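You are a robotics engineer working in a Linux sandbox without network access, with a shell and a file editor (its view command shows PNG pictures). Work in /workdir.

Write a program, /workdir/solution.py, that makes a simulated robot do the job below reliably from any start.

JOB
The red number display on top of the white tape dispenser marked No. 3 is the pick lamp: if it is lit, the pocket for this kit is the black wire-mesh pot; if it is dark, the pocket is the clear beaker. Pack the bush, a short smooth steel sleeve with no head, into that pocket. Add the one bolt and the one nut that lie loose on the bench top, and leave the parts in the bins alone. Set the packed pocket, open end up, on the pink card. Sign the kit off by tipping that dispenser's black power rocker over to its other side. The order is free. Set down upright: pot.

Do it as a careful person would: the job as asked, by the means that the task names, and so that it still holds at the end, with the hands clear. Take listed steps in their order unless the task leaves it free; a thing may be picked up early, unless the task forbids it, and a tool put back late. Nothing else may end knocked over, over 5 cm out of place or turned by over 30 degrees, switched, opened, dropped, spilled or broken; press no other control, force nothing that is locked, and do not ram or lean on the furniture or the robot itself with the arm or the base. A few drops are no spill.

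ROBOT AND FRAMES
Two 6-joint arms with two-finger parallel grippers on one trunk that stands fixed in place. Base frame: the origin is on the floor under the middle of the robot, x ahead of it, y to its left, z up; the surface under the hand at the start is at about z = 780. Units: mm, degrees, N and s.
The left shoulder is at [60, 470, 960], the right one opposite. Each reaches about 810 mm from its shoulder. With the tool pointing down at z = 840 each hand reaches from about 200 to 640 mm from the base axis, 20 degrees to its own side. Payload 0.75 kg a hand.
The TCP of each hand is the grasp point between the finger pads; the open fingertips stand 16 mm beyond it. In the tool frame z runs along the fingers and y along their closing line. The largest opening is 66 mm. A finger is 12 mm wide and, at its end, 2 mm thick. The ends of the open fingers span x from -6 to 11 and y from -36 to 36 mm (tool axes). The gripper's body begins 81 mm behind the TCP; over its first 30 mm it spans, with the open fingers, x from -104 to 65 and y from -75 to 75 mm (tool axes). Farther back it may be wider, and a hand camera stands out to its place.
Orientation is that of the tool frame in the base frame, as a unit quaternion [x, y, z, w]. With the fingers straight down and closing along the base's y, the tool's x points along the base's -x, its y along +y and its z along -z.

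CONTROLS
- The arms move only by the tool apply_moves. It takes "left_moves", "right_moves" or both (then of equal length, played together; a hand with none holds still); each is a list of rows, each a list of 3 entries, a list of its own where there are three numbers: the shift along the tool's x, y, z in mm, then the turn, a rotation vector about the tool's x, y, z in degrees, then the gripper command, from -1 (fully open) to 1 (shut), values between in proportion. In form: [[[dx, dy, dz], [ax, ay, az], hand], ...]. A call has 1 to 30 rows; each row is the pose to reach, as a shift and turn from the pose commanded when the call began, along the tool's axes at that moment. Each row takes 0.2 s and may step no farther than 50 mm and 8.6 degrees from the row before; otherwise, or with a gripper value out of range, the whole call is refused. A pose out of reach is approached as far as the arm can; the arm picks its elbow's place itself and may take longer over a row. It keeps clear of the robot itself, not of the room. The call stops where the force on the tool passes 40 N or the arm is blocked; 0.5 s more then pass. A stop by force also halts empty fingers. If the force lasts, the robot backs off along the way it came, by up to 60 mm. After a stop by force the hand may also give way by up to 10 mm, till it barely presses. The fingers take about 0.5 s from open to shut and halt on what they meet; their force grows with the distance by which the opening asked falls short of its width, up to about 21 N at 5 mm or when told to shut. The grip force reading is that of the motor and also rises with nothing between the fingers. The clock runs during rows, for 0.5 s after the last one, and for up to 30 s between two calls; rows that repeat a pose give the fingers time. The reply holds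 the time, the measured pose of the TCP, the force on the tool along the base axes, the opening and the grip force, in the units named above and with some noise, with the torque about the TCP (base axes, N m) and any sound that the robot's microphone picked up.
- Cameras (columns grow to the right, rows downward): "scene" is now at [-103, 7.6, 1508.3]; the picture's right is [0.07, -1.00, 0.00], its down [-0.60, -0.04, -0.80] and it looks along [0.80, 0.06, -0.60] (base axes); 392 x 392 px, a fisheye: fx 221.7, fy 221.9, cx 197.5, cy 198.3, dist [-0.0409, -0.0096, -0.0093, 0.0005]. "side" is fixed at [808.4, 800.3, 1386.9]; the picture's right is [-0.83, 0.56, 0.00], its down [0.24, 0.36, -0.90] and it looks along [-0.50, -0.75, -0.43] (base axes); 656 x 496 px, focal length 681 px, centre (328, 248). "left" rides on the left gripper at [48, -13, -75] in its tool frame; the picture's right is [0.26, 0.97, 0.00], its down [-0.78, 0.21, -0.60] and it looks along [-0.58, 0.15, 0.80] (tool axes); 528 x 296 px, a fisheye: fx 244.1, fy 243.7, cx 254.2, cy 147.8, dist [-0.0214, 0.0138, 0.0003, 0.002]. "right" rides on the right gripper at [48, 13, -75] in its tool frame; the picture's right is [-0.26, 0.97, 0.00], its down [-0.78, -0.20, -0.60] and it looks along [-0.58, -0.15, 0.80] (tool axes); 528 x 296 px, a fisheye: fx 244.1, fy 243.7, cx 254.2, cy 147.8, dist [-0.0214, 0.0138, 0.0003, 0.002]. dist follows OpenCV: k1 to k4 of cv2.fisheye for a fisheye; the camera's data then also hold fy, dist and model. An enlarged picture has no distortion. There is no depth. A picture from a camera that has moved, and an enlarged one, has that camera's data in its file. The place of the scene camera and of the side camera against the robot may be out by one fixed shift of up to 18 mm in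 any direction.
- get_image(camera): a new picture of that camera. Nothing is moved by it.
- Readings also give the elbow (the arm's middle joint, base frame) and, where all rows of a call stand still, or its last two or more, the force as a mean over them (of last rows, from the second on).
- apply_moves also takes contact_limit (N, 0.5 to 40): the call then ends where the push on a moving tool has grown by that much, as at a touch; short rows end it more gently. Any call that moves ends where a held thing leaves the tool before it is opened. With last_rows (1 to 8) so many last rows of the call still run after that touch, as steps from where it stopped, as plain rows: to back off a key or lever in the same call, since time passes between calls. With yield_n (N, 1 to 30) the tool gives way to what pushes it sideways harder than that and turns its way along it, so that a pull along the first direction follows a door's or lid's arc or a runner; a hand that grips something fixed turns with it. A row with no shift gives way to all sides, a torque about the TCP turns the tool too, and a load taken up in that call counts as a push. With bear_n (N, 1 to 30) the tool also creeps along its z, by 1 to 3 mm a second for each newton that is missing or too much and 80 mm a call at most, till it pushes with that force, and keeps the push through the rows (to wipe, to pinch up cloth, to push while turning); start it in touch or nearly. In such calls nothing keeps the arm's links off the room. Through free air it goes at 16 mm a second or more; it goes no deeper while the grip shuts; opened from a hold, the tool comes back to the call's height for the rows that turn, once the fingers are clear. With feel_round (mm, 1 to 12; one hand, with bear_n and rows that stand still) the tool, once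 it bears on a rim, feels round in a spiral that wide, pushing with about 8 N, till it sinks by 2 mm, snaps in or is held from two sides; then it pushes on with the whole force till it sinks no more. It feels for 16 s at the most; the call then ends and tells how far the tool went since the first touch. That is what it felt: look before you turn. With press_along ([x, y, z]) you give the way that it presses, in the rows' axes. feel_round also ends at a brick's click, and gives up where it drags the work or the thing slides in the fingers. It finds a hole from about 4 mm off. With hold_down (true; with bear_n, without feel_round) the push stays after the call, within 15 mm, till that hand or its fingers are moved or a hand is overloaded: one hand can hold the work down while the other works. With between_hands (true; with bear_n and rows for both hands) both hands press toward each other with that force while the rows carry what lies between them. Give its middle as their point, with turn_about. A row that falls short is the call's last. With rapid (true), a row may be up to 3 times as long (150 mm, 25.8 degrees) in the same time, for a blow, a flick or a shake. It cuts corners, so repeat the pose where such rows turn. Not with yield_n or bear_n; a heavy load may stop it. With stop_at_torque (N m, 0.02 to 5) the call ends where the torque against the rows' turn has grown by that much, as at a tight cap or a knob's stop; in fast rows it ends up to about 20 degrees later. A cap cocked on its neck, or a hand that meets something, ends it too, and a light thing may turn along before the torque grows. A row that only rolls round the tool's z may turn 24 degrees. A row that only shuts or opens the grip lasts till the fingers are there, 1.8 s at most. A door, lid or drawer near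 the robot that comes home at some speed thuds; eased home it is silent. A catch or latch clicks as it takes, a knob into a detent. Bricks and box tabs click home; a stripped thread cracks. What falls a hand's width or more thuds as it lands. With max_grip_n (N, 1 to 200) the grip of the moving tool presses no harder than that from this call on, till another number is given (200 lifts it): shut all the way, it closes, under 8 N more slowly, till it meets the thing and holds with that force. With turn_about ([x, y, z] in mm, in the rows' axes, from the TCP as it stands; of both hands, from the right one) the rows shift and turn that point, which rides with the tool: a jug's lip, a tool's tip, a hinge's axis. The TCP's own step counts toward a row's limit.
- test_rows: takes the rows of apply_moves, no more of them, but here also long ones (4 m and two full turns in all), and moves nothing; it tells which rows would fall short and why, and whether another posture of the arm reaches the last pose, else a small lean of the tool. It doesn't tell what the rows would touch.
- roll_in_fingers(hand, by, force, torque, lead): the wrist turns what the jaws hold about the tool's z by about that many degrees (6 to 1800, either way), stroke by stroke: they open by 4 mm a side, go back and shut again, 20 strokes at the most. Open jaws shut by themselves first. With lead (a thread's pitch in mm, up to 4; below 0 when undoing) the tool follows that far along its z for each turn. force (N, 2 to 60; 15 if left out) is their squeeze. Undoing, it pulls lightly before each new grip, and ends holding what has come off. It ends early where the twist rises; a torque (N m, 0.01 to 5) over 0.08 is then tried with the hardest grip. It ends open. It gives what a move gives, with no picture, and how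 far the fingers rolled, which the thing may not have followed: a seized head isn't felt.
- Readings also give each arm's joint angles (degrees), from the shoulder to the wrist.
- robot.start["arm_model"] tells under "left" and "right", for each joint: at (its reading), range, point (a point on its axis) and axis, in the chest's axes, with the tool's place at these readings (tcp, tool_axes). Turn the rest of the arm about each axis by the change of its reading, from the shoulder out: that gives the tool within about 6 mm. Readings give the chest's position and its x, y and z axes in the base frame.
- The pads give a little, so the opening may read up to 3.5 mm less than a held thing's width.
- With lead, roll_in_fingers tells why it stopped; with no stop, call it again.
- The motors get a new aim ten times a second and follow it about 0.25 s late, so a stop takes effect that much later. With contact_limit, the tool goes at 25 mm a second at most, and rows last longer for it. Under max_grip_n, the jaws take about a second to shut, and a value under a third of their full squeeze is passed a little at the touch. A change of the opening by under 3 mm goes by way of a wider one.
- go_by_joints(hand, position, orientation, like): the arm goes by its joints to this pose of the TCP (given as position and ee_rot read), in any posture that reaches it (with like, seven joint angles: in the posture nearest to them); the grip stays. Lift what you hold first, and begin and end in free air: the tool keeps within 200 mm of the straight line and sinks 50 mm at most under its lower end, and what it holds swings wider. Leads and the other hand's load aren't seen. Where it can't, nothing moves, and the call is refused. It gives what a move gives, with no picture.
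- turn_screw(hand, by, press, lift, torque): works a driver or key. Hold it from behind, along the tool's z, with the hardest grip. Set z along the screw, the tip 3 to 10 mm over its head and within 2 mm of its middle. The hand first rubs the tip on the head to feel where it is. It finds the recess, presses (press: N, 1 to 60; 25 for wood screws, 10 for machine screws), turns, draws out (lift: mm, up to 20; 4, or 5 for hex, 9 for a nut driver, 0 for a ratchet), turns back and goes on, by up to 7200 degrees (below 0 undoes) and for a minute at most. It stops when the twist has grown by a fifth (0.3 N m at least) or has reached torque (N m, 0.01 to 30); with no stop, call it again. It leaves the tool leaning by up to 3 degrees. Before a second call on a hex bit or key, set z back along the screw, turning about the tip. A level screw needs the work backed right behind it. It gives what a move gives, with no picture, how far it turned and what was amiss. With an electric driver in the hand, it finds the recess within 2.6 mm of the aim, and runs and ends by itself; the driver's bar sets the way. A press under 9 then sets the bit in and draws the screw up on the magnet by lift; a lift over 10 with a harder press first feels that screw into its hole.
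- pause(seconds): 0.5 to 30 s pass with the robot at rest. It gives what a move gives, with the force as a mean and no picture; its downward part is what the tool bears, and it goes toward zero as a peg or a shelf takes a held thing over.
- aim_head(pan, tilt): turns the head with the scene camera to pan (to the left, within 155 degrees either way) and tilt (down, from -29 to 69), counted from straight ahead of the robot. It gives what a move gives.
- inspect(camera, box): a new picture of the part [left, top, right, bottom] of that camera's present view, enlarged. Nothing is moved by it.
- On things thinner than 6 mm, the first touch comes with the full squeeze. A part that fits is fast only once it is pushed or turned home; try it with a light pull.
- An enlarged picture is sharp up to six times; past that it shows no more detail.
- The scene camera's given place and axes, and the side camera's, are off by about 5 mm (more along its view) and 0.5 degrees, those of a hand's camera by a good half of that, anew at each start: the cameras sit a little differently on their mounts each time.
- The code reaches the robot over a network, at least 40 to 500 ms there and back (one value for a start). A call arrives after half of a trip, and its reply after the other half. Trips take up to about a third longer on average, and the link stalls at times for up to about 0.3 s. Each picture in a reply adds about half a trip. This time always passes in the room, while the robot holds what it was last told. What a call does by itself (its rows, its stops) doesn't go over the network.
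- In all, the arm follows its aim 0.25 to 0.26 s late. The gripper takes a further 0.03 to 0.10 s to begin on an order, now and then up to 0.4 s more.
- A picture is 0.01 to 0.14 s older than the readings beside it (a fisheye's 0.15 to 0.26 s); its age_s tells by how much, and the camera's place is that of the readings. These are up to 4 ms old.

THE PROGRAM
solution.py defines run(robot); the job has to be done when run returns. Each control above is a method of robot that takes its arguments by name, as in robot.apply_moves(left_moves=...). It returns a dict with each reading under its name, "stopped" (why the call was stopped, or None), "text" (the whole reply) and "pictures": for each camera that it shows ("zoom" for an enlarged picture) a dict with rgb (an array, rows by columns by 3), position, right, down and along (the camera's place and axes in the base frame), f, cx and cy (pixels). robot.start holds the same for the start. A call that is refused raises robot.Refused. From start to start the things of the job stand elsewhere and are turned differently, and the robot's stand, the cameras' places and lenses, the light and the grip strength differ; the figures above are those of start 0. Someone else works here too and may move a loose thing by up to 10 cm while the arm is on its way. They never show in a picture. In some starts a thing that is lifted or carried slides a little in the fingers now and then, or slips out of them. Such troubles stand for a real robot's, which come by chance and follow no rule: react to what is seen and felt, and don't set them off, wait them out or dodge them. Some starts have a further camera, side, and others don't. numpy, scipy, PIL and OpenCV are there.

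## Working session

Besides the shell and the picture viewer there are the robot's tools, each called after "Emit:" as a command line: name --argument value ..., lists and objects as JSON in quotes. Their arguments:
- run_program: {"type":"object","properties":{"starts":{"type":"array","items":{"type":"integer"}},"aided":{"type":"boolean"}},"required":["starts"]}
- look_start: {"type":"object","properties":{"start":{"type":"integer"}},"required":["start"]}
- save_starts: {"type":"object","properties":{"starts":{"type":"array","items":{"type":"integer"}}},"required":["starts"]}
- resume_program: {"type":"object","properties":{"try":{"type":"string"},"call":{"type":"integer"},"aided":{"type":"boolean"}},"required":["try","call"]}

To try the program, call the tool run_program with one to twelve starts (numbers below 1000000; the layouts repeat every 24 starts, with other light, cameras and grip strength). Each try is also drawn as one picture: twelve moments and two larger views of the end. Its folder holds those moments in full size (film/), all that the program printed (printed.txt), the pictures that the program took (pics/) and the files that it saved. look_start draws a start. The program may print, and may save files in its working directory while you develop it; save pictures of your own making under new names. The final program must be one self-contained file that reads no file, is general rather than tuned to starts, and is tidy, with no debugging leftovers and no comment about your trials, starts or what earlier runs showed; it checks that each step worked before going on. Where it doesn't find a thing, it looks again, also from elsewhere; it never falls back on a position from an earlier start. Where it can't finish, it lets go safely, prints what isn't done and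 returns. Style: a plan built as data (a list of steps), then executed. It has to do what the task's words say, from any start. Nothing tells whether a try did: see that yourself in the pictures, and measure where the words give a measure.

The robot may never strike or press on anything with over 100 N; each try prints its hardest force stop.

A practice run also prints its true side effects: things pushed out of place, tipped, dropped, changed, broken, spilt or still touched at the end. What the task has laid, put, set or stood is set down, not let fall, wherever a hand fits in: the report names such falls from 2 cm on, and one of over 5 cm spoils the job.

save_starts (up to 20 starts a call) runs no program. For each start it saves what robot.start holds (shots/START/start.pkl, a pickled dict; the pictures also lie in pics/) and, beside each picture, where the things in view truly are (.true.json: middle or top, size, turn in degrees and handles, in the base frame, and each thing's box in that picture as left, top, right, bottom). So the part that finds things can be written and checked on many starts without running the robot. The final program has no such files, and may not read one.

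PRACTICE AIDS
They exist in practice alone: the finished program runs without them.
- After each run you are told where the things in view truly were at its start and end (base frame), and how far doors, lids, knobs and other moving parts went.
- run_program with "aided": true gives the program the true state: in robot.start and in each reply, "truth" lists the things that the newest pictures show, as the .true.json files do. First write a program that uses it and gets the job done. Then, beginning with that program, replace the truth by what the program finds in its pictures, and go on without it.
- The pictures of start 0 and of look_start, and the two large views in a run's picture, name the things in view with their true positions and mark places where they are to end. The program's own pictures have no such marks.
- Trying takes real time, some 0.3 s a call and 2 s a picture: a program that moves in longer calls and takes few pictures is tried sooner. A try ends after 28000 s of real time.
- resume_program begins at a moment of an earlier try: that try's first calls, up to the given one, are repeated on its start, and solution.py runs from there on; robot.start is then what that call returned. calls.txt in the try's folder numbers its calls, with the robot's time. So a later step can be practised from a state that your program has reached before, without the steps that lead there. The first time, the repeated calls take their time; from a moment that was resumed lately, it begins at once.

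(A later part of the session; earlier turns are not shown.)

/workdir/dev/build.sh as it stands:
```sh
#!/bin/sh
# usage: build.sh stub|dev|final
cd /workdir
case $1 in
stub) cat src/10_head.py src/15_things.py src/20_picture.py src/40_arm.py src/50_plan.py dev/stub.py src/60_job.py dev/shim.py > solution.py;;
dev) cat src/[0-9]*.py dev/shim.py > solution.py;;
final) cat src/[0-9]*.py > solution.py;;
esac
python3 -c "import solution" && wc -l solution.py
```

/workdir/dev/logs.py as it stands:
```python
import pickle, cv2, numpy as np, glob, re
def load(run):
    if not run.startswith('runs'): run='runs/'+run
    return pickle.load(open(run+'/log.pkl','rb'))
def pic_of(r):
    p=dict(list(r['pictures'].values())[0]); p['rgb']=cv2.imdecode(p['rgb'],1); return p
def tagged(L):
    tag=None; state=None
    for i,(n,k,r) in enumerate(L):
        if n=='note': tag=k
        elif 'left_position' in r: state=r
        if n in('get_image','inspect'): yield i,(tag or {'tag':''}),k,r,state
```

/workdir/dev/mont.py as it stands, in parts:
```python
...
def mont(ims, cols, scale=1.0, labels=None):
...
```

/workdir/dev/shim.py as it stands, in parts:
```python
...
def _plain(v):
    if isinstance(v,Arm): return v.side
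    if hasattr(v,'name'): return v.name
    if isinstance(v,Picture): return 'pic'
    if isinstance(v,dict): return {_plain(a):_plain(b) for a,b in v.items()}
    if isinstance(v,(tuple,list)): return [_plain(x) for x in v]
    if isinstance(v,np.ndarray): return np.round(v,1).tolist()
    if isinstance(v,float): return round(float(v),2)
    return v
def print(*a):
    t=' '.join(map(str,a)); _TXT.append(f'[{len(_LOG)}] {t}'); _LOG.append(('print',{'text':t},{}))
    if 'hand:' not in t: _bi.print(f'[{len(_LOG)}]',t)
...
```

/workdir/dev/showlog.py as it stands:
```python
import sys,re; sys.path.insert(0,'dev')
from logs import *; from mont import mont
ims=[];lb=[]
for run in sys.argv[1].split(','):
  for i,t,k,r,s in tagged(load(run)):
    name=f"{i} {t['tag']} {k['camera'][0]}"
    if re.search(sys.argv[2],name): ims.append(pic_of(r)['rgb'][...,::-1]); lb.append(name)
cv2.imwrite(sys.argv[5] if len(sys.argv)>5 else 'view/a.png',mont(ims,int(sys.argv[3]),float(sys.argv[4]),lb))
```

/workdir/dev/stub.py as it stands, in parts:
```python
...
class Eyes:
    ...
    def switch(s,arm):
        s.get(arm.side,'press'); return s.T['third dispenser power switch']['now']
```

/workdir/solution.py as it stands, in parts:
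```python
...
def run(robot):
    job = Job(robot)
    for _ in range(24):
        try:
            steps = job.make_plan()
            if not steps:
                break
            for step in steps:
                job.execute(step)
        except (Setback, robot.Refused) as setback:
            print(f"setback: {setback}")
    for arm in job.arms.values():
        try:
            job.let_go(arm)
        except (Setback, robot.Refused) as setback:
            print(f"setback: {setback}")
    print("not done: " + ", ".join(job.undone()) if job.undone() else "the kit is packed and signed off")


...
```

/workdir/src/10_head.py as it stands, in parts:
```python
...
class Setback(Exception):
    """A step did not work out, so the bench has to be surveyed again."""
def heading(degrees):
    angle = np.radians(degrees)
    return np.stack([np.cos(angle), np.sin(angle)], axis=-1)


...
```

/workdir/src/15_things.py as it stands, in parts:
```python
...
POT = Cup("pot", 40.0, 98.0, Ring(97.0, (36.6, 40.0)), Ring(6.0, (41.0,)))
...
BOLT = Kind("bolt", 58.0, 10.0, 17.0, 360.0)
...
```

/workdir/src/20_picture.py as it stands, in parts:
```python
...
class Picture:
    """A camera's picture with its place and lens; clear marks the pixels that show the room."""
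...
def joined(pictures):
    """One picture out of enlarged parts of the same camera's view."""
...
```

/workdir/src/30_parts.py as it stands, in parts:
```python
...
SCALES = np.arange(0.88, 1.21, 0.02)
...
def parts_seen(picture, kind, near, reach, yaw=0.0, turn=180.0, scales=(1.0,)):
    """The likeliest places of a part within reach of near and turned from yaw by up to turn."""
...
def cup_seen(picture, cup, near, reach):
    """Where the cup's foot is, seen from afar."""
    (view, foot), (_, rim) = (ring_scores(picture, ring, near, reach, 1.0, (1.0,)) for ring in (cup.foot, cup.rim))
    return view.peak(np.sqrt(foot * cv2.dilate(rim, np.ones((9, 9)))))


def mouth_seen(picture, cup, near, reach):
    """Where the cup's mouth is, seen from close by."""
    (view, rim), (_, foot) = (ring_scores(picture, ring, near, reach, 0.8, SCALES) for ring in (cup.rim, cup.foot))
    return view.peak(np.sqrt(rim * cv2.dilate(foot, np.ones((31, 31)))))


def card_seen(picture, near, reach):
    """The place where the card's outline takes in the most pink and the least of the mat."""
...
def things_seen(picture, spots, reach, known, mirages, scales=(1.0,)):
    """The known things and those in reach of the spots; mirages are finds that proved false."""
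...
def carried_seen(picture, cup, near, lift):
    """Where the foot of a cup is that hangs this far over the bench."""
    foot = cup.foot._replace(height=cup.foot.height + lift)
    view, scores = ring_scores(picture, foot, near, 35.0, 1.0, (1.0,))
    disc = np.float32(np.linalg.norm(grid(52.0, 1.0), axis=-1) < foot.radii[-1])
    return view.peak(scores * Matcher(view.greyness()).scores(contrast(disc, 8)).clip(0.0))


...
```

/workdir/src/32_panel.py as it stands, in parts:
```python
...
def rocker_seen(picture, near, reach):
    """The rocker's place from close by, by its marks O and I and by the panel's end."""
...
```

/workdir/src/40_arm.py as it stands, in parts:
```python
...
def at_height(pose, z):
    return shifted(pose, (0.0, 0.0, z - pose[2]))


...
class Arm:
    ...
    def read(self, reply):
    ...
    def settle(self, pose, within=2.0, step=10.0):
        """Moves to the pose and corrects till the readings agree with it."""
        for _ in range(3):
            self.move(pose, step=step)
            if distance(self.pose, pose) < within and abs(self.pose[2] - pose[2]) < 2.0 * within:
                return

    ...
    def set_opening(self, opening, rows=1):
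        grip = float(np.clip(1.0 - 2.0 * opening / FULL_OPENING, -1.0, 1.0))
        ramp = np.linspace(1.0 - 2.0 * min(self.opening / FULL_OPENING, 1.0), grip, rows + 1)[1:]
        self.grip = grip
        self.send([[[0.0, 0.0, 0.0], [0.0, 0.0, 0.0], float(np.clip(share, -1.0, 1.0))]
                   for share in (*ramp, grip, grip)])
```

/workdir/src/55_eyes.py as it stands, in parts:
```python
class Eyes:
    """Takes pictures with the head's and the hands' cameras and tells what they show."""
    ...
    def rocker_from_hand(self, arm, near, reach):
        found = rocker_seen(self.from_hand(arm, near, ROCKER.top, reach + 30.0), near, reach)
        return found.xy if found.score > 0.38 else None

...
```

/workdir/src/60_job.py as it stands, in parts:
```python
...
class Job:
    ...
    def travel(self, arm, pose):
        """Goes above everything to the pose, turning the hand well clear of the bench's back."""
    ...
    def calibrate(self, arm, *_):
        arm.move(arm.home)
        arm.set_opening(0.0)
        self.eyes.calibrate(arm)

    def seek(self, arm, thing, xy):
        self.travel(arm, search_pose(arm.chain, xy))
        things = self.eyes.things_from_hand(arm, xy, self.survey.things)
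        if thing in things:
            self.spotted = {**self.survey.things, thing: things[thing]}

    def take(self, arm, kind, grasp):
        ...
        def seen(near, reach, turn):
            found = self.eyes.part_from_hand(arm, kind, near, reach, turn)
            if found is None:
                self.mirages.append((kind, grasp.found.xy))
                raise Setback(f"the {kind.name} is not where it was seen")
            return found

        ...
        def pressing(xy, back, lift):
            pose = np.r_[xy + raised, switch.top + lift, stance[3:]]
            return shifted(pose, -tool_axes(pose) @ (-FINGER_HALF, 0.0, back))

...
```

View /workdir/view/a.png

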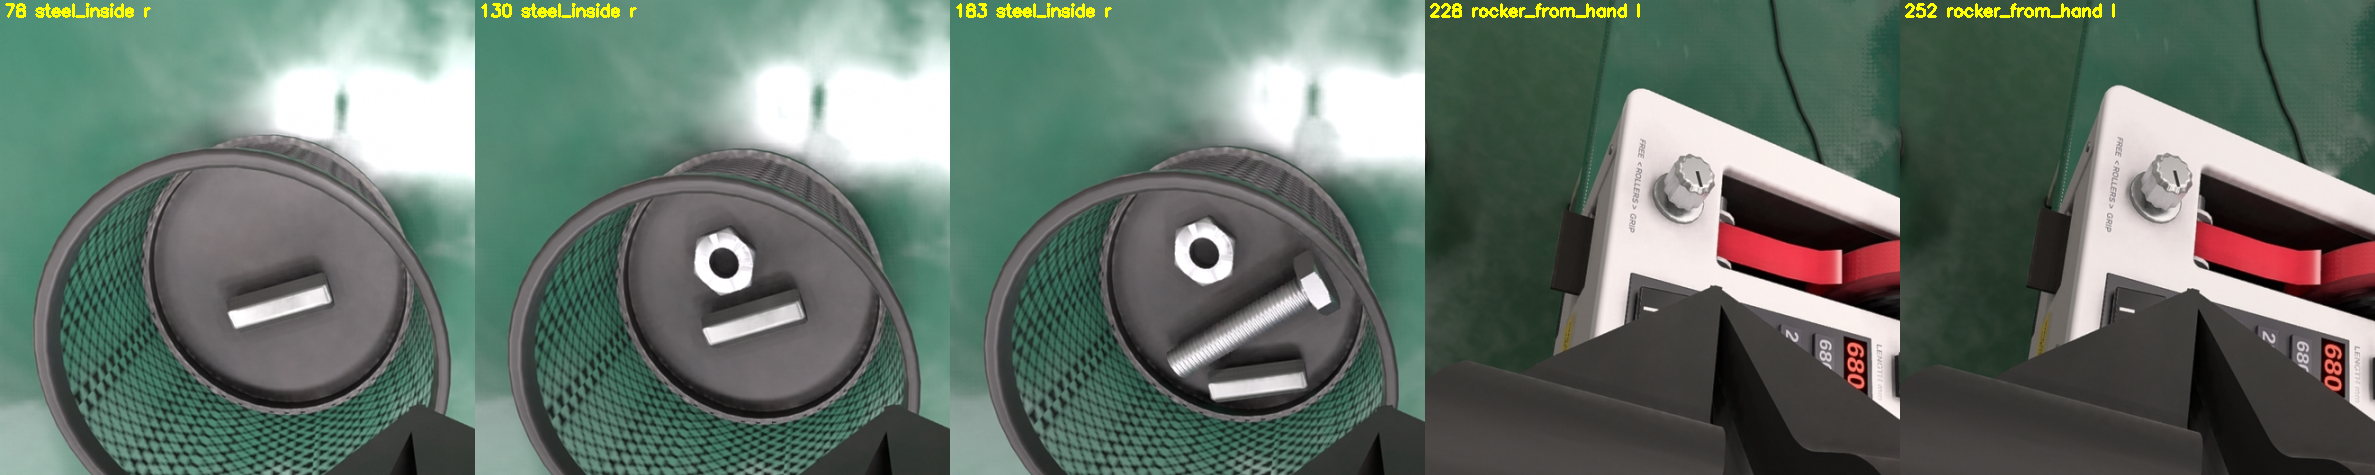

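```bash
cd /workdir && python3 - <<'E'
def sub(f,a,b,n=1):
    s=open(f).read(); assert a in s,(f,a); open(f,'w').write(s.replace(a,b) if n==0 else s.replace(a,b,n))
f='src/60_job.py'
sub(f,'''        arm.set_opening(0.0)
        self.travel(arm, at_height(pressing(rocker, 150.0, 0.0), switch.top + 120.0))
        try:
            for back, short, reach in ((90.0, 0.0, 45.0), (35.0, 6.0, 16.0), (0.0, 13.0, 10.0)):
                arm.settle(pressing(rocker - short * heading(azimuth), back, 13.0), step=14.0)
                rocker = self.eyes.rocker_from_hand(arm, rocker, reach)
                if rocker is None:
                    raise Setback("the rocker is not where it was seen")
''','''        def seen(near, back, short, reach):
            for share in (1.0, 2.0, 0.0):
                arm.settle(pressing(near - share * short * heading(azimuth), back, 13.0), step=14.0)
                xy = self.eyes.rocker_from_hand(arm, near, reach)
                if xy is not None:
                    return xy
            raise Setback("the rocker is not where it was seen")

        arm.set_opening(0.0)
        self.travel(arm, at_height(pressing(rocker, 150.0, 0.0), switch.top + 120.0))
        try:
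            for back, short, reach in ((90.0, 32.0, 45.0), (35.0, 12.0, 16.0), (0.0, 13.0, 10.0)):
                rocker = seen(rocker, back, short, reach)
''')
sub('src/55_eyes.py','found.score > 0.38','found.score > 0.43')
sub('dev/shim.py','isinstance(v,float)','isinstance(v,(float,np.floating))')
E
dev/build.sh dev; grep -v 'cup_from_hand\|calibr\|mount' runs/014_start64/trace.txt | sed 's/np.float32//g' | cut -c1-260 | awk 'NR<8 || /bolt|rocker|way|stands|carried|steel|survey/'; python3 dev/showlog.py 014_start64 'things_from|rocker|^1[45]\d part' 4 1
```

```text
1420 solution.py
   [25] survey [228.0, 616.0, [636.0, 283.0], True, {'card': [[368.0, 60.0], 4.0, 1.04], 'pot': [[331.0, -204.0], 0.0, 0.37], 'beaker': [[438.0, -445.0], 0.0, 0.38], 'nut': [[359.0, -298.0], -23.78, (0.6427031)], 'bolt': [[400.3, -110.7], -21.38, (0.4429734)]}
[26] right hand: seek the bush
   [30] things_from_hand {'card': [[368.0, 60.0], 4.0, 1.04], 'pot': [[339.1, -208.5], 0.0, 0.36], 'beaker': [[438.0, -445.0], 0.0, 0.38], 'nut': [[364.1, -303.5], -23.78, (0.6877942)], 'bolt': [[400.3, -110.7], -21.38, (0.4429734)], 'bush': [[419.4, -271.5], 
   [42] survey [228.0, 617.0, [637.0, 282.0], True, {'card': [[368.0, 58.0], 4.0, 1.04], 'pot': [[332.0, -206.0], 0.0, 0.38], 'beaker': [[440.0, -446.0], 0.0, 0.39], 'nut': [[360.0, -299.0], -23.78, (0.6508072)], 'bolt': [[402.0, -111.7], -22.76, (0.45385972)]
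[43] right hand: take the bush
   [48] part_from_hand [[420.4, -269.5], -73.75, (0.7146646)]
   [52] part_from_hand [[420.4, -267.5], -73.75, (0.578984)]
   [93] steel_inside 169.6
   [144] steel_inside 382.08
[145] right hand: take the bolt
[155] setback: the bolt is not where it was seen
   [168] survey [226.0, 616.0, [636.0, 284.0], True, {'card': [[366.0, 60.0], 4.0, 1.03], 'pot': [[330.0, -204.0], 0.0, 0.37], 'beaker': [[438.0, -444.0], 0.0, 0.37], 'bolt': [[465.7, -134.7], -22.76, (0.49462733)]}]
[169] right hand: take the bolt
[191] right hand: pack the bolt
[211] right hand: check the bolt
   [220] steel_inside 734.08
   [243] carried_seen [[353.0, 56.0], 0.0, 0.12]
   [244] way_to_card [11.0, 4.0]
   [257] stands_near [[369.0, 59.0], [[366.0, 58.0], 4.0, 0.51]]
[258] left hand: tip the rocker
   [265] rocker_seen [[646.5, 284.4], 0.0, 0.68]
   [266] rocker_from_hand [646.5, 284.4]
   [270] rocker_seen [[647.6, 281.9], -4.0, 0.6]
   [271] rocker_from_hand [647.6, 281.9]
   [277] rocker_seen [[647.9, 279.8], -4.0, 0.43]
   [278] rocker_from_hand [647.9, 279.8]
   [294] survey [228.0, 617.0, [637.0, 284.0], False, {'card': [[368.0, 58.0], 4.0, 0.52], 'pot': [[370.0, 58.0], 0.0, 0.38], 'beaker': [[438.0, -445.0], 0.0, 0.38]}]
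```

View /workdir/view/a.png

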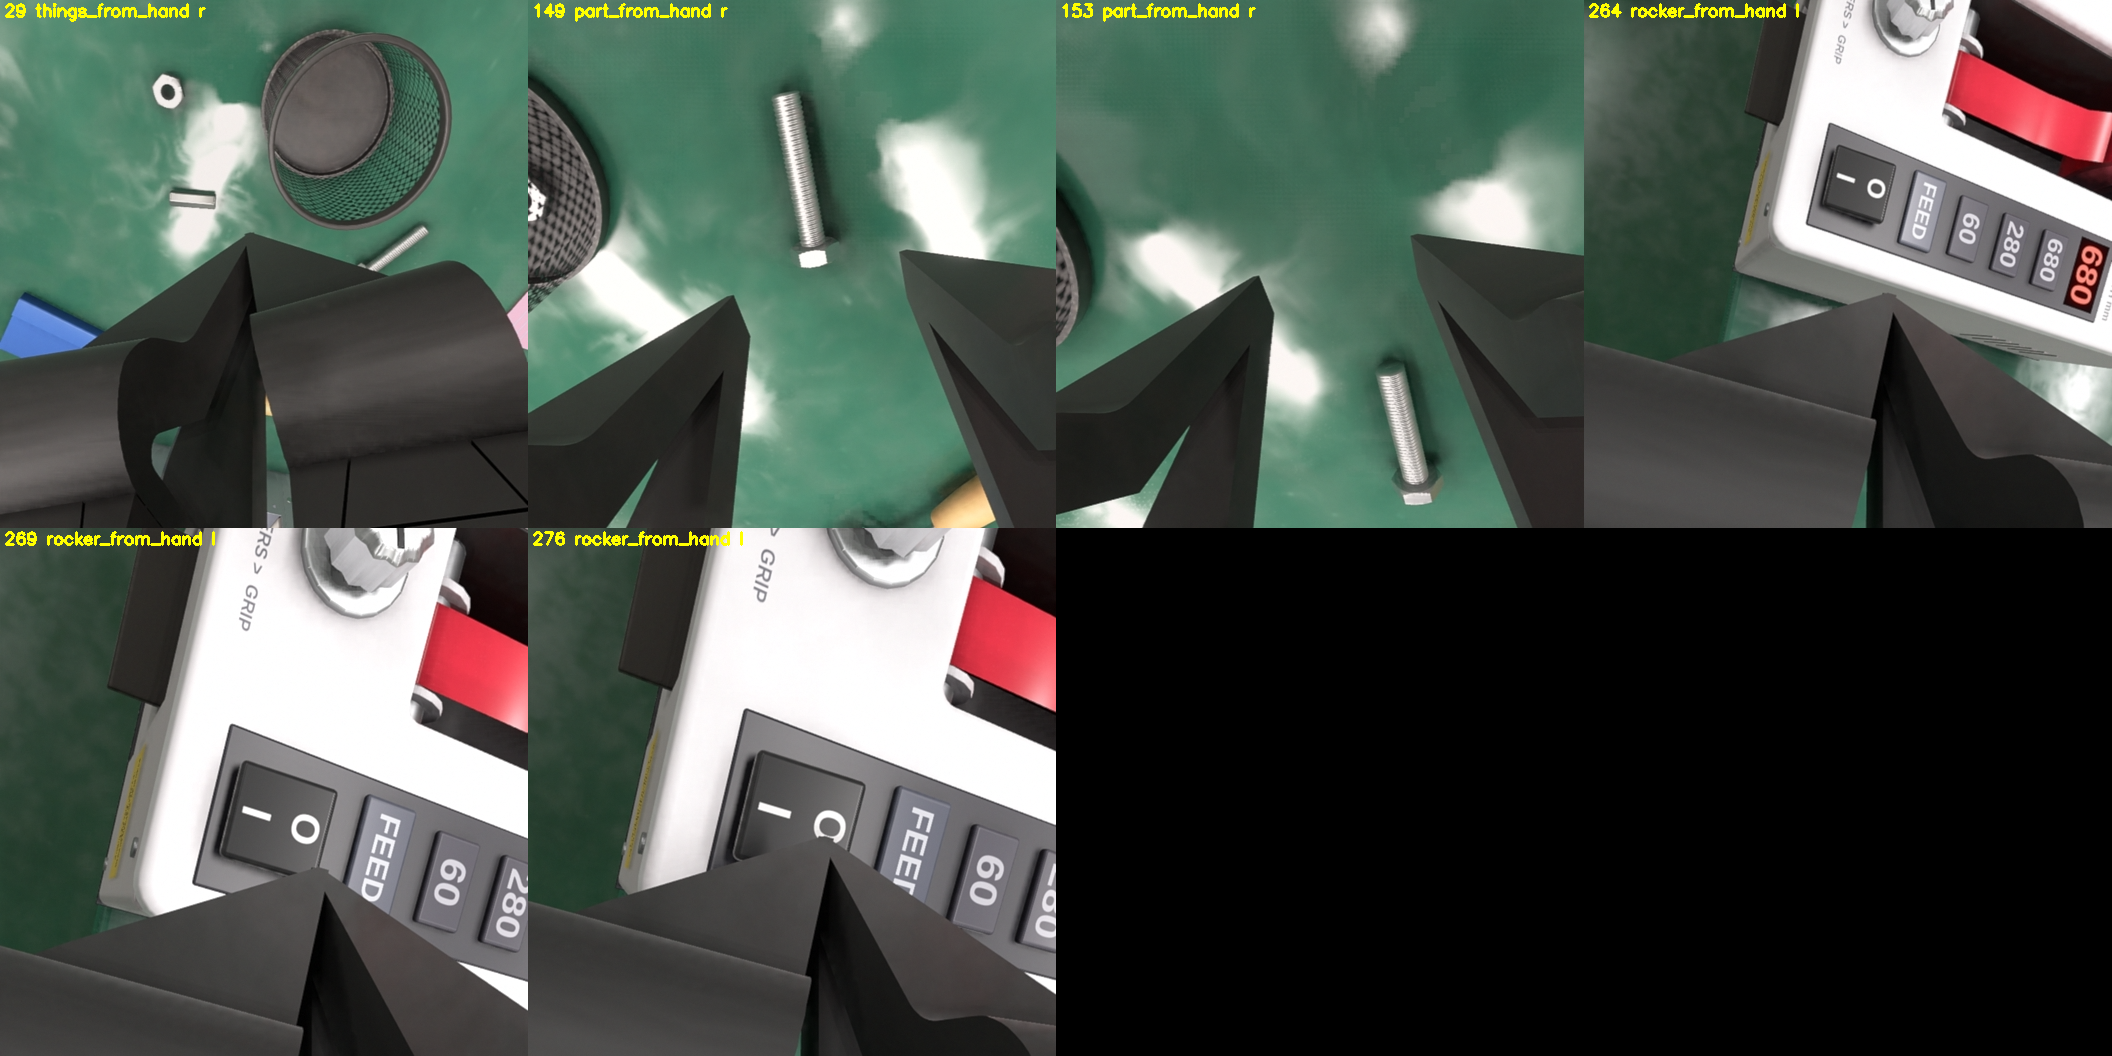

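```bash
cd /workdir && sed -i 's/(35.0, 12.0, 16.0), (0.0, 13.0, 10.0))/(35.0, 15.0, 16.0), (0.0, 18.0, 10.0))/' src/60_job.py && dev/build.sh dev
```

```text
1420 solution.py
```

Emit:
run_program --starts '[72,49,50,51,52,53,54,55]'

```text
start 72: the simulator could not run this start; take another

start 49: the simulator could not run this start; take another

start 50: the simulator could not run this start; take another

start 51: the program ran to its end; ended at 368 s after 199 calls; force stops 0; side effects: none; picture: runs/015_start51/film.png
truly, at the start (base frame, mm): steel spacer middle [341.0, -287.0, 785.0], turned -40.0 degrees; pen pot middle [478.0, -71.0, 829.0], turned -95.0 degrees; bolt middle [384.0, -206.0, 789.0], turned 71.0 degrees; nut middle [454.0, -223.0, 784.0], turned 11.0 degrees; index card middle [413.0, 81.0, 781.0], turned -30.0 degrees; third dispenser power switch middle [648.0, 279.0, 939.0], turned to 7.0 degrees (shut -7.0, open 7.0); third dispenser mode switch middle [648.0, 142.0, 939.0], turned to -7.0 degrees (shut -7.0, open 7.0)
truly, at the end (base frame, mm): steel spacer middle [392.0, 76.0, 791.0], turned 116.0 degrees; pen pot middle [413.0, 84.0, 831.0], turned -55.0 degrees; bolt middle [412.0, 78.0, 801.0], turned 77.0 degrees; nut middle [411.0, 85.0, 790.0], turned 78.0 degrees; index card middle [413.0, 81.0, 781.0], turned -30.0 degrees; third dispenser power switch middle [648.0, 279.0, 939.0], turned to -7.0 degrees (shut -7.0, open 7.0); lab beaker middle [443.0, -435.0, 827.0], turned -90.0 degrees
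truly, parts that move: third dispenser power switch turns from -7 (shut) to 7 (open) degrees: 7 at the start, -7 to 7 on the way, -7 at the end; third dispenser mode switch turns from -7 (shut) to 7 (open) degrees: -7 at the start, -7 to -7 on the way, -7 at the end; pressure roller wheel turns from 0 (shut) to 360 (open) degrees: 1.3 at the start, 1.3 to 1.3 on the way, 1.3 at the end; third dispenser reel hub turns from 0 (shut) to 360 (open) degrees: 0 at the start, 0 to 0 on the way, -0 at the end; third dispenser long length key slides from 0 (shut) to 2 (open) mm: -0 at the start, -0 to -0 on the way, -0 at the end; third dispenser short length key slides from 0 (shut) to 2 (open) mm: -0 at the start, -0 to -0 on the way, -0 at the end; third dispenser tab length key slides from 0 (shut) to 2 (open) mm: -0 at the start, -0 to -0 on the way, -0 at the end; third dispenser feed key slides from 0 (shut) to 2 (open) mm: -0 at the start, -0 to -0 on the way, -0 at the end
[308] the kit is packed and signed off

start 52: the program ran to its end; ended at 344 s after 164 calls; force stops 0; side effects: none; picture: runs/015_start52/film.png
truly, at the start (base frame, mm): steel spacer middle [260.0, -170.0, 785.0], turned -102.0 degrees; pen pot middle [481.0, -322.0, 829.0], turned 80.0 degrees; bolt middle [292.0, -268.0, 789.0], turned -46.0 degrees; nut middle [495.0, -205.0, 784.0], turned -87.0 degrees; index card middle [341.0, -4.0, 781.0], turned 35.0 degrees; third dispenser power switch middle [648.0, 279.0, 939.0], turned to 7.0 degrees (shut -7.0, open 7.0)
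truly, at the end (base frame, mm): steel spacer middle [356.0, -27.0, 791.0], turned -162.0 degrees; pen pot middle [345.0, -3.0, 831.0], turned 117.0 degrees; bolt middle [336.0, -3.0, 794.0], turned 60.0 degrees; nut middle [323.0, 5.0, 790.0], turned -96.0 degrees; index card middle [341.0, -4.0, 781.0], turned 35.0 degrees; lab beaker middle [443.0, -450.0, 827.0], turned -90.0 degrees
truly, parts that move: third dispenser power switch turns from -7 (shut) to 7 (open) degrees: 7 at the start, -7 to 7 on the way, -7 at the end; pressure roller wheel turns from 0 (shut) to 360 (open) degrees: 1.3 at the start, 1.3 to 1.3 on the way, 1.3 at the end; third dispenser reel hub turns from 0 (shut) to 360 (open) degrees: 0 at the start, 0 to 0 on the way, -0 at the end; third dispenser feed key slides from 0 (shut) to 2 (open) mm: -0 at the start, -0 to -0 on the way, -0 at the end; third dispenser tab length key slides from 0 (shut) to 2 (open) mm: -0 at the start, -0 to -0 on the way, -0 at the end; third dispenser short length key slides from 0 (shut) to 2 (open) mm: -0 at the start, -0 to -0 on the way, -0 at the end; third dispenser long length key slides from 0 (shut) to 2 (open) mm: -0 at the start, -0 to -0 on the way, -0 at the end; third dispenser roller knob turns from -70 (shut) to 70 (open) degrees: 70 at the start, 70 to 70 on the way, 70 at the end
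[260] the kit is packed and signed off

start 53: the simulator could not run this start; take another

start 54: the simulator could not run this start; take another

start 55: the program ran to its end; ended at 371 s after 185 calls; force stops 0; side effects: none; picture: runs/015_start55/film.png
truly, at the start (base frame, mm): steel spacer middle [422.0, -230.0, 785.0], turned -122.0 degrees; pen pot middle [467.0, -12.0, 829.0], turned -41.0 degrees; bolt middle [286.0, 86.0, 789.0], turned 40.0 degrees; nut middle [322.0, -277.0, 784.0], turned -93.0 degrees; index card middle [361.0, 175.0, 781.0], turned 0.0 degrees; third dispenser power switch middle [648.0, 279.0, 939.0], turned to 7.0 degrees (shut -7.0, open 7.0); third dispenser mode switch middle [648.0, 142.0, 939.0], turned to -7.0 degrees (shut -7.0, open 7.0); third dispenser long length key middle [648.0, 197.0, 936.0], slid to -0.0 (shut 0.0, open 2.0); third dispenser tab length key middle [648.0, 235.0, 936.0], slid to -0.0 (shut 0.0, open 2.0); third dispenser feed key middle [648.0, 254.0, 936.0], slid to -0.0 (shut 0.0, open 2.0); lab beaker middle [443.0, -313.0, 827.0], turned -90.0 degrees
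truly, at the end (base frame, mm): steel spacer middle [364.0, 156.0, 791.0], turned -119.0 degrees; pen pot middle [358.0, 175.0, 831.0], turned 2.0 degrees; bolt middle [356.0, 174.0, 801.0], turned -50.0 degrees; nut middle [359.0, 177.0, 790.0], turned -56.0 degrees; index card middle [361.0, 175.0, 781.0], turned 0.0 degrees; third dispenser power switch middle [648.0, 279.0, 939.0], turned to -7.0 degrees (shut -7.0, open 7.0); lab beaker middle [443.0, -313.0, 827.0], turned -90.0 degrees
truly, parts that move: third dispenser power switch turns from -7 (shut) to 7 (open) degrees: 7 at the start, -7 to 7 on the way, -7 at the end; third dispenser mode switch turns from -7 (shut) to 7 (open) degrees: -7 at the start, -7 to -7 on the way, -7 at the end; third dispenser long length key slides from 0 (shut) to 2 (open) mm: -0 at the start, -0 to -0 on the way, -0 at the end; third dispenser tab length key slides from 0 (shut) to 2 (open) mm: -0 at the start, -0 to -0 on the way, -0 at the end; third dispenser feed key slides from 0 (shut) to 2 (open) mm: -0 at the start, -0 to -0 on the way, -0 at the end; pressure roller wheel turns from 0 (shut) to 360 (open) degrees: 1.3 at the start, 1.3 to 1.3 on the way, 1.3 at the end; third dispenser reel hub turns from 0 (shut) to 360 (open) degrees: 0 at the start, 0 to 0 on the way, -0 at the end; third dispenser short length key slides from 0 (shut) to 2 (open) mm: -0 at the start, -0 to -0 on the way, -0 at the end
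[290] the kit is packed and signed off
```

```bash
cd /workdir; ls -d runs/015*; for d in runs/015*; do echo $d $(ls $d | tr '\n' ' ') $(du -sh $d | cut -f1); done; free -m; df -h /workdir /tmp | cat; nproc; cat /sys/fs/cgroup/memory.max /sys/fs/cgroup/memory.peak /sys/fs/cgroup/memory.events 2>/dev/null; ps aux --sort=-rss | head -5 | cut -c1-150
```

```text
runs/015_start49
runs/015_start50
runs/015_start51
runs/015_start52
runs/015_start53
runs/015_start54
runs/015_start55
runs/015_start72
runs/015_start49 pics printed.txt solution.py 26M
runs/015_start50 pics printed.txt solution.py 25M
runs/015_start51 calls.txt film film.png log.pkl pics printed.txt solution.py trace.txt 30M
runs/015_start52 calls.txt film film.png log.pkl pics printed.txt solution.py trace.txt 28M
runs/015_start53 pics printed.txt solution.py 17M
runs/015_start54 pics printed.txt solution.py 20M
runs/015_start55 calls.txt film film.png log.pkl pics printed.txt solution.py trace.txt 29M
runs/015_start72 pics printed.txt solution.py 17M
               total        used        free      shared  buff/cache   available
Mem:            3991         277        3813          13          48        3713
Swap:              0           0           0
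Filesystem      Size  Used Avail Use% Mounted on
/dev/vda        252G  3.6G   78G   5% /
/dev/vda        252G  3.6G   78G   5% /
2
USER       PID %CPU %MEM    VSZ   RSS TTY      STAT START   TIME COMMAND
root         1  0.6  0.3  68128 13048 ?        S<Ll 17:08   1:26 /process_api --firecracker-init --addr 0.0.0.0:2024 --max-ws-buffer-size 32768 --bloc
agent      446  0.0  0.1   5952  4964 ?        Ss   17:09   0:00 bash /dev/fd/3
agent     4504  0.0  0.1   7112  4180 ?        R    20:52   0:00 ps aux --sort=-rss
```

```bash
cd /workdir && for s in 49 50 53 54 72 51; do d=runs/015_start$s; echo "== $s printed: $(cat $d/printed.txt | tail -3)"; ls $d/pics | grep png | wc -l;  ls -l --time-style=full-iso $d/pics | grep png | awk '{print $7, $9}' | sort | sed -n '1p;$p' | cut -c1-8,19-; done; dmesg 2>/dev/null | tail -5
```

```text
== 49 printed: [224] setback: the bolt is not in the right hand
[284] setback: the bush is not in the right hand
[343] setback: the nut is not in the right hand
99
00:00:00 000_left.png
00:00:00 312_right.png
== 50 printed: [235] setback: the bush is not in the right hand
[294] setback: the bush is not in the right hand
[352] setback: the bush is not in the right hand
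95
00:00:00 000_left.png
00:00:00 315_zoom.png
== 53 printed: [108] setback: the bolt is not in the right hand
[186] setback: the bush is not where it was seen
[252] setback: the bush does not show in the pot
68
00:00:00 000_left.png
00:00:00 215_zoom.png
== 54 printed: [199] setback: the nut is not in the left hand
[258] setback: the nut is not in the left hand
[291] setback: the nut is not in the left hand
80
00:00:00 000_left.png
00:00:00 242_zoom.png
== 72 printed: 
64
00:00:00 000_left.png
00:00:00 244_zoom.png
== 51 printed: [308] the kit is packed and signed off
55
00:00:00 000_left.png
00:00:00 235_zoom.png
```

```bash
cd /workdir && for s in 49 50 53 54; do echo "== $s"; cat runs/015_start$s/printed.txt; done; cat > dev/mem.py <<'E'
import resource,sys,time; sys.path.insert(0,'.'); sys.path.insert(0,'dev')
from logs import *
import glob
exec(''.join(open(f).read() for f in sorted(glob.glob('src/[0-9]*.py'))))
def m(t): print(t,resource.getrusage(0).ru_maxrss//1024,'MB',round(time.process_time(),1),'s')
m('import'); L=load('015_start51'); m('log')
P=[Picture(pic_of(r)) for i,t,k,r,s in tagged(L) if t['tag']=='survey' and i<30][3:]; print(len(P),[p.size for p in P][:2])
J=joined(P); m('joined'); print(J.size)
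card_seen(J,(420,-100),(213,528)); m('card'); cup_seen(J,POT,(420,-100),(213,528)); m('cup')
things_seen(J,Eyes.SPOTS,108.,{},[]); m('things')
h=next(Picture(pic_of(r)) for i,t,k,r,s in tagged(L) if t['tag']=='cup_from_hand'); mouth_seen(h,POT,(478,-71),110); m('mouth')
h=next(Picture(pic_of(r)) for i,t,k,r,s in tagged(L) if t['tag']=='rocker_from_hand'); rocker_seen(h,(648,279),45); m('rocker')
h=next(Picture(pic_of(r)) for i,t,k,r,s in tagged(L) if t['tag']=='part_from_hand'); parts_seen(h,BOLT,(384,-206),45,0,180,SCALES[::2]); m('bolt')
E
python3 dev/mem.py
```

```text
== 49
[104] setback: the right arm was stopped: stopped in row 6 (right hand): the held thing left the tool; the commanded pose is now the measured one
[164] setback: the nut is not in the right hand
[224] setback: the bolt is not in the right hand
[284] setback: the bush is not in the right hand
[343] setback: the nut is not in the right hand
== 50
[176] setback: the bush is not in the right hand
[235] setback: the bush is not in the right hand
[294] setback: the bush is not in the right hand
[352] setback: the bush is not in the right hand
== 53
[108] setback: the bolt is not in the right hand
[186] setback: the bush is not where it was seen
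[252] setback: the bush does not show in the pot
== 54
[39] setback: the pot is not where it was seen
[199] setback: the nut is not in the left hand
[258] setback: the nut is not in the left hand
[291] setback: the nut is not in the left hand
import 83 MB 1.0 s
log 95 MB 1.1 s
5 [array([392, 392]), array([392, 392])]
joined 127 MB 1.5 s
[1277  454]
card 139 MB 1.9 s
cup 240 MB 2.9 s
things 255 MB 13.1 s
mouth 255 MB 13.4 s
rocker 255 MB 13.8 s
bolt 255 MB 15.0 s
```

```bash
cd /workdir && cat > dev/showpics.py <<'E'
import sys,glob,os,json; sys.path.insert(0,'dev')
import cv2; from mont import mont
ims=[];lb=[]
for f in sorted(glob.glob(f'runs/{sys.argv[1]}/pics/*.png')):
    n=os.path.basename(f)[:-4]; i=int(n.split('_')[0])
    if int(sys.argv[2])<=i<=int(sys.argv[3]):
        j=json.load(open(f[:-4]+'.json'))
        if j['position'][2]>1400: continue
        im=cv2.imread(f); s=float(sys.argv[5])/max(im.shape[:2]); ims.append(cv2.resize(im,None,fx=s,fy=s,interpolation=cv2.INTER_AREA)); lb.append(n)
cv2.imwrite(sys.argv[6] if len(sys.argv)>6 else 'view/a.png',mont(ims,int(sys.argv[4]),1,lb))
E
python3 dev/showpics.py 015_start49 50 215 7 280; python3 dev/showpics.py 015_start50 110 260 7 280 view/b.png
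```

```text
(no output)
```

View /workdir/view/a.png

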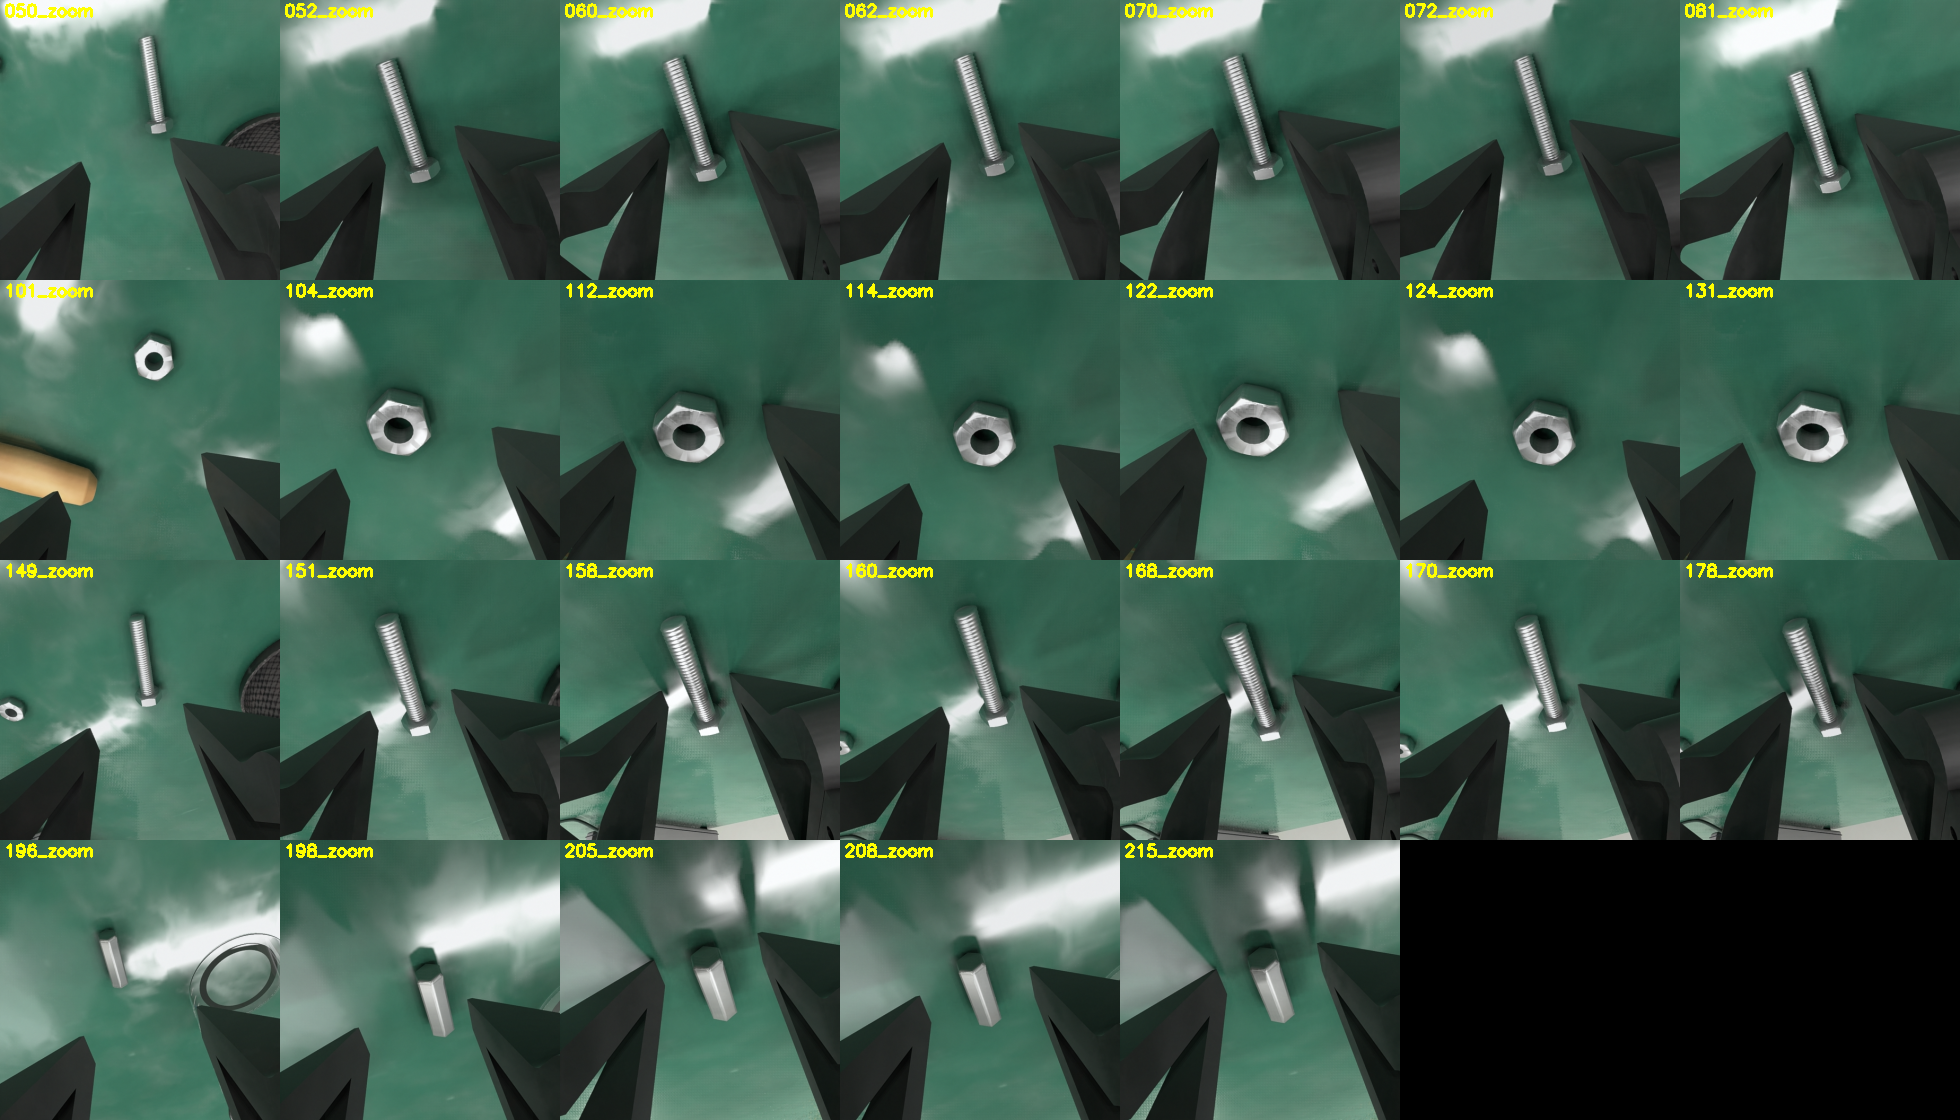

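```bash
cd /workdir && sed -i 's/for _ in range(24):/for _ in range(4):/' solution.py && grep -c 'range(4)' solution.py
```

```text
1
```

Emit:
run_program --starts '[49,50,54]' --aided true

```text
start 49: the program ran to its end; ended at 335 s after 196 calls; force stops 0; side effects: none; picture: runs/016_start49/film.png
truly, at the start (base frame, mm): steel spacer middle [418.0, -187.0, 785.0], turned 88.0 degrees; pen pot middle [470.0, 14.0, 829.0], turned 67.0 degrees; bolt middle [422.0, -82.0, 789.0], turned -89.0 degrees; nut middle [531.0, -115.0, 784.0], turned 105.0 degrees; index card middle [342.0, 181.0, 781.0], turned -68.0 degrees; third dispenser power switch middle [698.0, 229.0, 939.0], turned to 7.0 degrees (shut -7.0, open 7.0); lab beaker middle [493.0, -228.0, 827.0], turned -90.0 degrees
truly, at the end (base frame, mm): steel spacer middle [320.0, 5.0, 794.0], turned -55.0 degrees; pen pot middle [331.0, -11.0, 829.0], turned 59.0 degrees; bolt middle [331.0, -14.0, 793.0], turned 69.0 degrees; nut middle [528.0, -117.0, 784.0], turned 107.0 degrees; index card middle [342.0, 181.0, 781.0], turned -68.0 degrees; third dispenser power switch middle [698.0, 229.0, 939.0], turned to 7.0 degrees (shut -7.0, open 7.0)
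truly, parts that move: third dispenser power switch turns from -7 (shut) to 7 (open) degrees: 7 at the start, 7 to 7 on the way, 7 at the end; third dispenser mode switch turns from -7 (shut) to 7 (open) degrees: -7 at the start, -7 to -7 on the way, -7 at the end; third dispenser long length key slides from 0 (shut) to 2 (open) mm: -0 at the start, -0 to -0 on the way, -0 at the end; third dispenser short length key slides from 0 (shut) to 2 (open) mm: -0 at the start, -0 to -0 on the way, -0 at the end; third dispenser tab length key slides from 0 (shut) to 2 (open) mm: -0 at the start, -0 to -0 on the way, -0 at the end; third dispenser feed key slides from 0 (shut) to 2 (open) mm: -0 at the start, -0 to -0 on the way, -0 at the end; third dispenser reel hub turns from 0 (shut) to 360 (open) degrees: 0 at the start, 0 to 0 on the way, 0 at the end; pressure roller wheel turns from 0 (shut) to 360 (open) degrees: 1.3 at the start, 1.3 to 1.3 on the way, 1.3 at the end
[103] setback: the bolt is not in the right hand
[215] setback: the right arm was stopped: stopped in row 6 (right hand): the held thing left the tool; the commanded pose is now the measured one
[296] setback: the bush does not show in the pot
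[298] not done: packing the bush, packing the nut, setting the pot on the card, tipping the rocker

start 50: the program ran to its end; ended at 352 s after 202 calls; force stops 0; side effects: none; picture: runs/016_start50/film.png
truly, at the start (base frame, mm): steel spacer middle [396.0, -438.0, 785.0], turned -20.0 degrees; pen pot middle [459.0, -219.0, 829.0], turned -10.0 degrees; bolt middle [339.0, -264.0, 789.0], turned -107.0 degrees; nut middle [373.0, -353.0, 784.0], turned -23.0 degrees; index card middle [441.0, -29.0, 781.0], turned 96.0 degrees; third dispenser power switch middle [648.0, 229.0, 939.0], turned to 7.0 degrees (shut -7.0, open 7.0)
truly, at the end (base frame, mm): steel spacer middle [396.0, -438.0, 785.0], turned -20.0 degrees; pen pot middle [457.0, -222.0, 829.0], turned -9.0 degrees; bolt middle [445.0, -210.0, 791.0], turned -143.0 degrees; nut middle [442.0, -235.0, 788.0], turned 19.0 degrees; index card middle [441.0, -29.0, 781.0], turned 96.0 degrees; third dispenser power switch middle [648.0, 229.0, 939.0], turned to 7.0 degrees (shut -7.0, open 7.0); lab beaker middle [443.0, -500.0, 827.0], turned -90.0 degrees
truly, parts that move: third dispenser power switch turns from -7 (shut) to 7 (open) degrees: 7 at the start, 7 to 7 on the way, 7 at the end; pressure roller wheel turns from 0 (shut) to 360 (open) degrees: 1.3 at the start, 1.3 to 1.3 on the way, 1.3 at the end; third dispenser mode switch turns from -7 (shut) to 7 (open) degrees: -7 at the start, -7 to -7 on the way, -7 at the end; third dispenser reel hub turns from 0 (shut) to 360 (open) degrees: 0 at the start, 0 to 0 on the way, 0 at the end; third dispenser long length key slides from 0 (shut) to 2 (open) mm: -0 at the start, -0 to -0 on the way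, -0 at the end; third dispenser short length key slides from 0 (shut) to 2 (open) mm: -0 at the start, -0 to -0 on the way, -0 at the end
[73] setback: the nut is not in the right hand
[238] setback: the bush is not in the right hand
[296] setback: the bush is not in the right hand
[307] not done: packing the bush, setting the pot on the card, tipping the rocker

start 54: the program ran to its end; ended at 432 s after 238 calls; force stops 0; side effects: none; picture: runs/016_start54/film.png
truly, at the start (base frame, mm): steel spacer middle [367.0, -144.0, 785.0], turned 110.0 degrees; pen pot middle [480.0, 60.0, 829.0], turned 39.0 degrees; bolt middle [310.0, -57.0, 789.0], turned -178.0 degrees; nut middle [380.0, -53.0, 784.0], turned -149.0 degrees; index card middle [321.0, 249.0, 781.0], turned 37.0 degrees; third dispenser power switch middle [648.0, 279.0, 939.0], turned to 7.0 degrees (shut -7.0, open 7.0); third dispenser short length key middle [648.0, 216.0, 936.0], slid to -0.0 (shut 0.0, open 2.0); third dispenser tab length key middle [648.0, 235.0, 936.0], slid to -0.0 (shut 0.0, open 2.0); third dispenser long length key middle [648.0, 197.0, 936.0], slid to -0.0 (shut 0.0, open 2.0); third dispenser feed key middle [648.0, 254.0, 936.0], slid to -0.0 (shut 0.0, open 2.0); third dispenser mode switch middle [648.0, 142.0, 939.0], turned to -7.0 degrees (shut -7.0, open 7.0)
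truly, at the end (base frame, mm): steel spacer middle [367.0, -144.0, 785.0], turned 110.0 degrees; pen pot middle [309.0, 248.0, 831.0], turned 48.0 degrees; bolt middle [309.0, 259.0, 794.0], turned 164.0 degrees; nut middle [294.0, 233.0, 790.0], turned -166.0 degrees; index card middle [321.0, 249.0, 781.0], turned 37.0 degrees; third dispenser power switch middle [648.0, 279.0, 939.0], turned to 7.0 degrees (shut -7.0, open 7.0)
truly, parts that move: third dispenser power switch turns from -7 (shut) to 7 (open) degrees: 7 at the start, 7 to 7 on the way, 7 at the end; third dispenser short length key slides from 0 (shut) to 2 (open) mm: -0 at the start, -0 to -0 on the way, -0 at the end; third dispenser tab length key slides from 0 (shut) to 2 (open) mm: -0 at the start, -0 to -0 on the way, -0 at the end; third dispenser long length key slides from 0 (shut) to 2 (open) mm: -0 at the start, -0 to -0 on the way, -0 at the end; third dispenser feed key slides from 0 (shut) to 2 (open) mm: -0 at the start, -0 to -0 on the way, -0 at the end; third dispenser mode switch turns from -7 (shut) to 7 (open) degrees: -7 at the start, -7 to -7 on the way, -7 at the end; third dispenser reel hub turns from 0 (shut) to 360 (open) degrees: 0 at the start, 0 to 0 on the way, 0 at the end; third dispenser roller knob turns from -70 (shut) to 70 (open) degrees: 70 at the start, 70 to 70 on the way, 70 at the end
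[176] setback: the nut is not in the left hand
[233] setback: the nut is not in the left hand
[348] setback: the bush is not in the left hand
[359] not done: packing the bush, packing the nut, tipping the rocker
```

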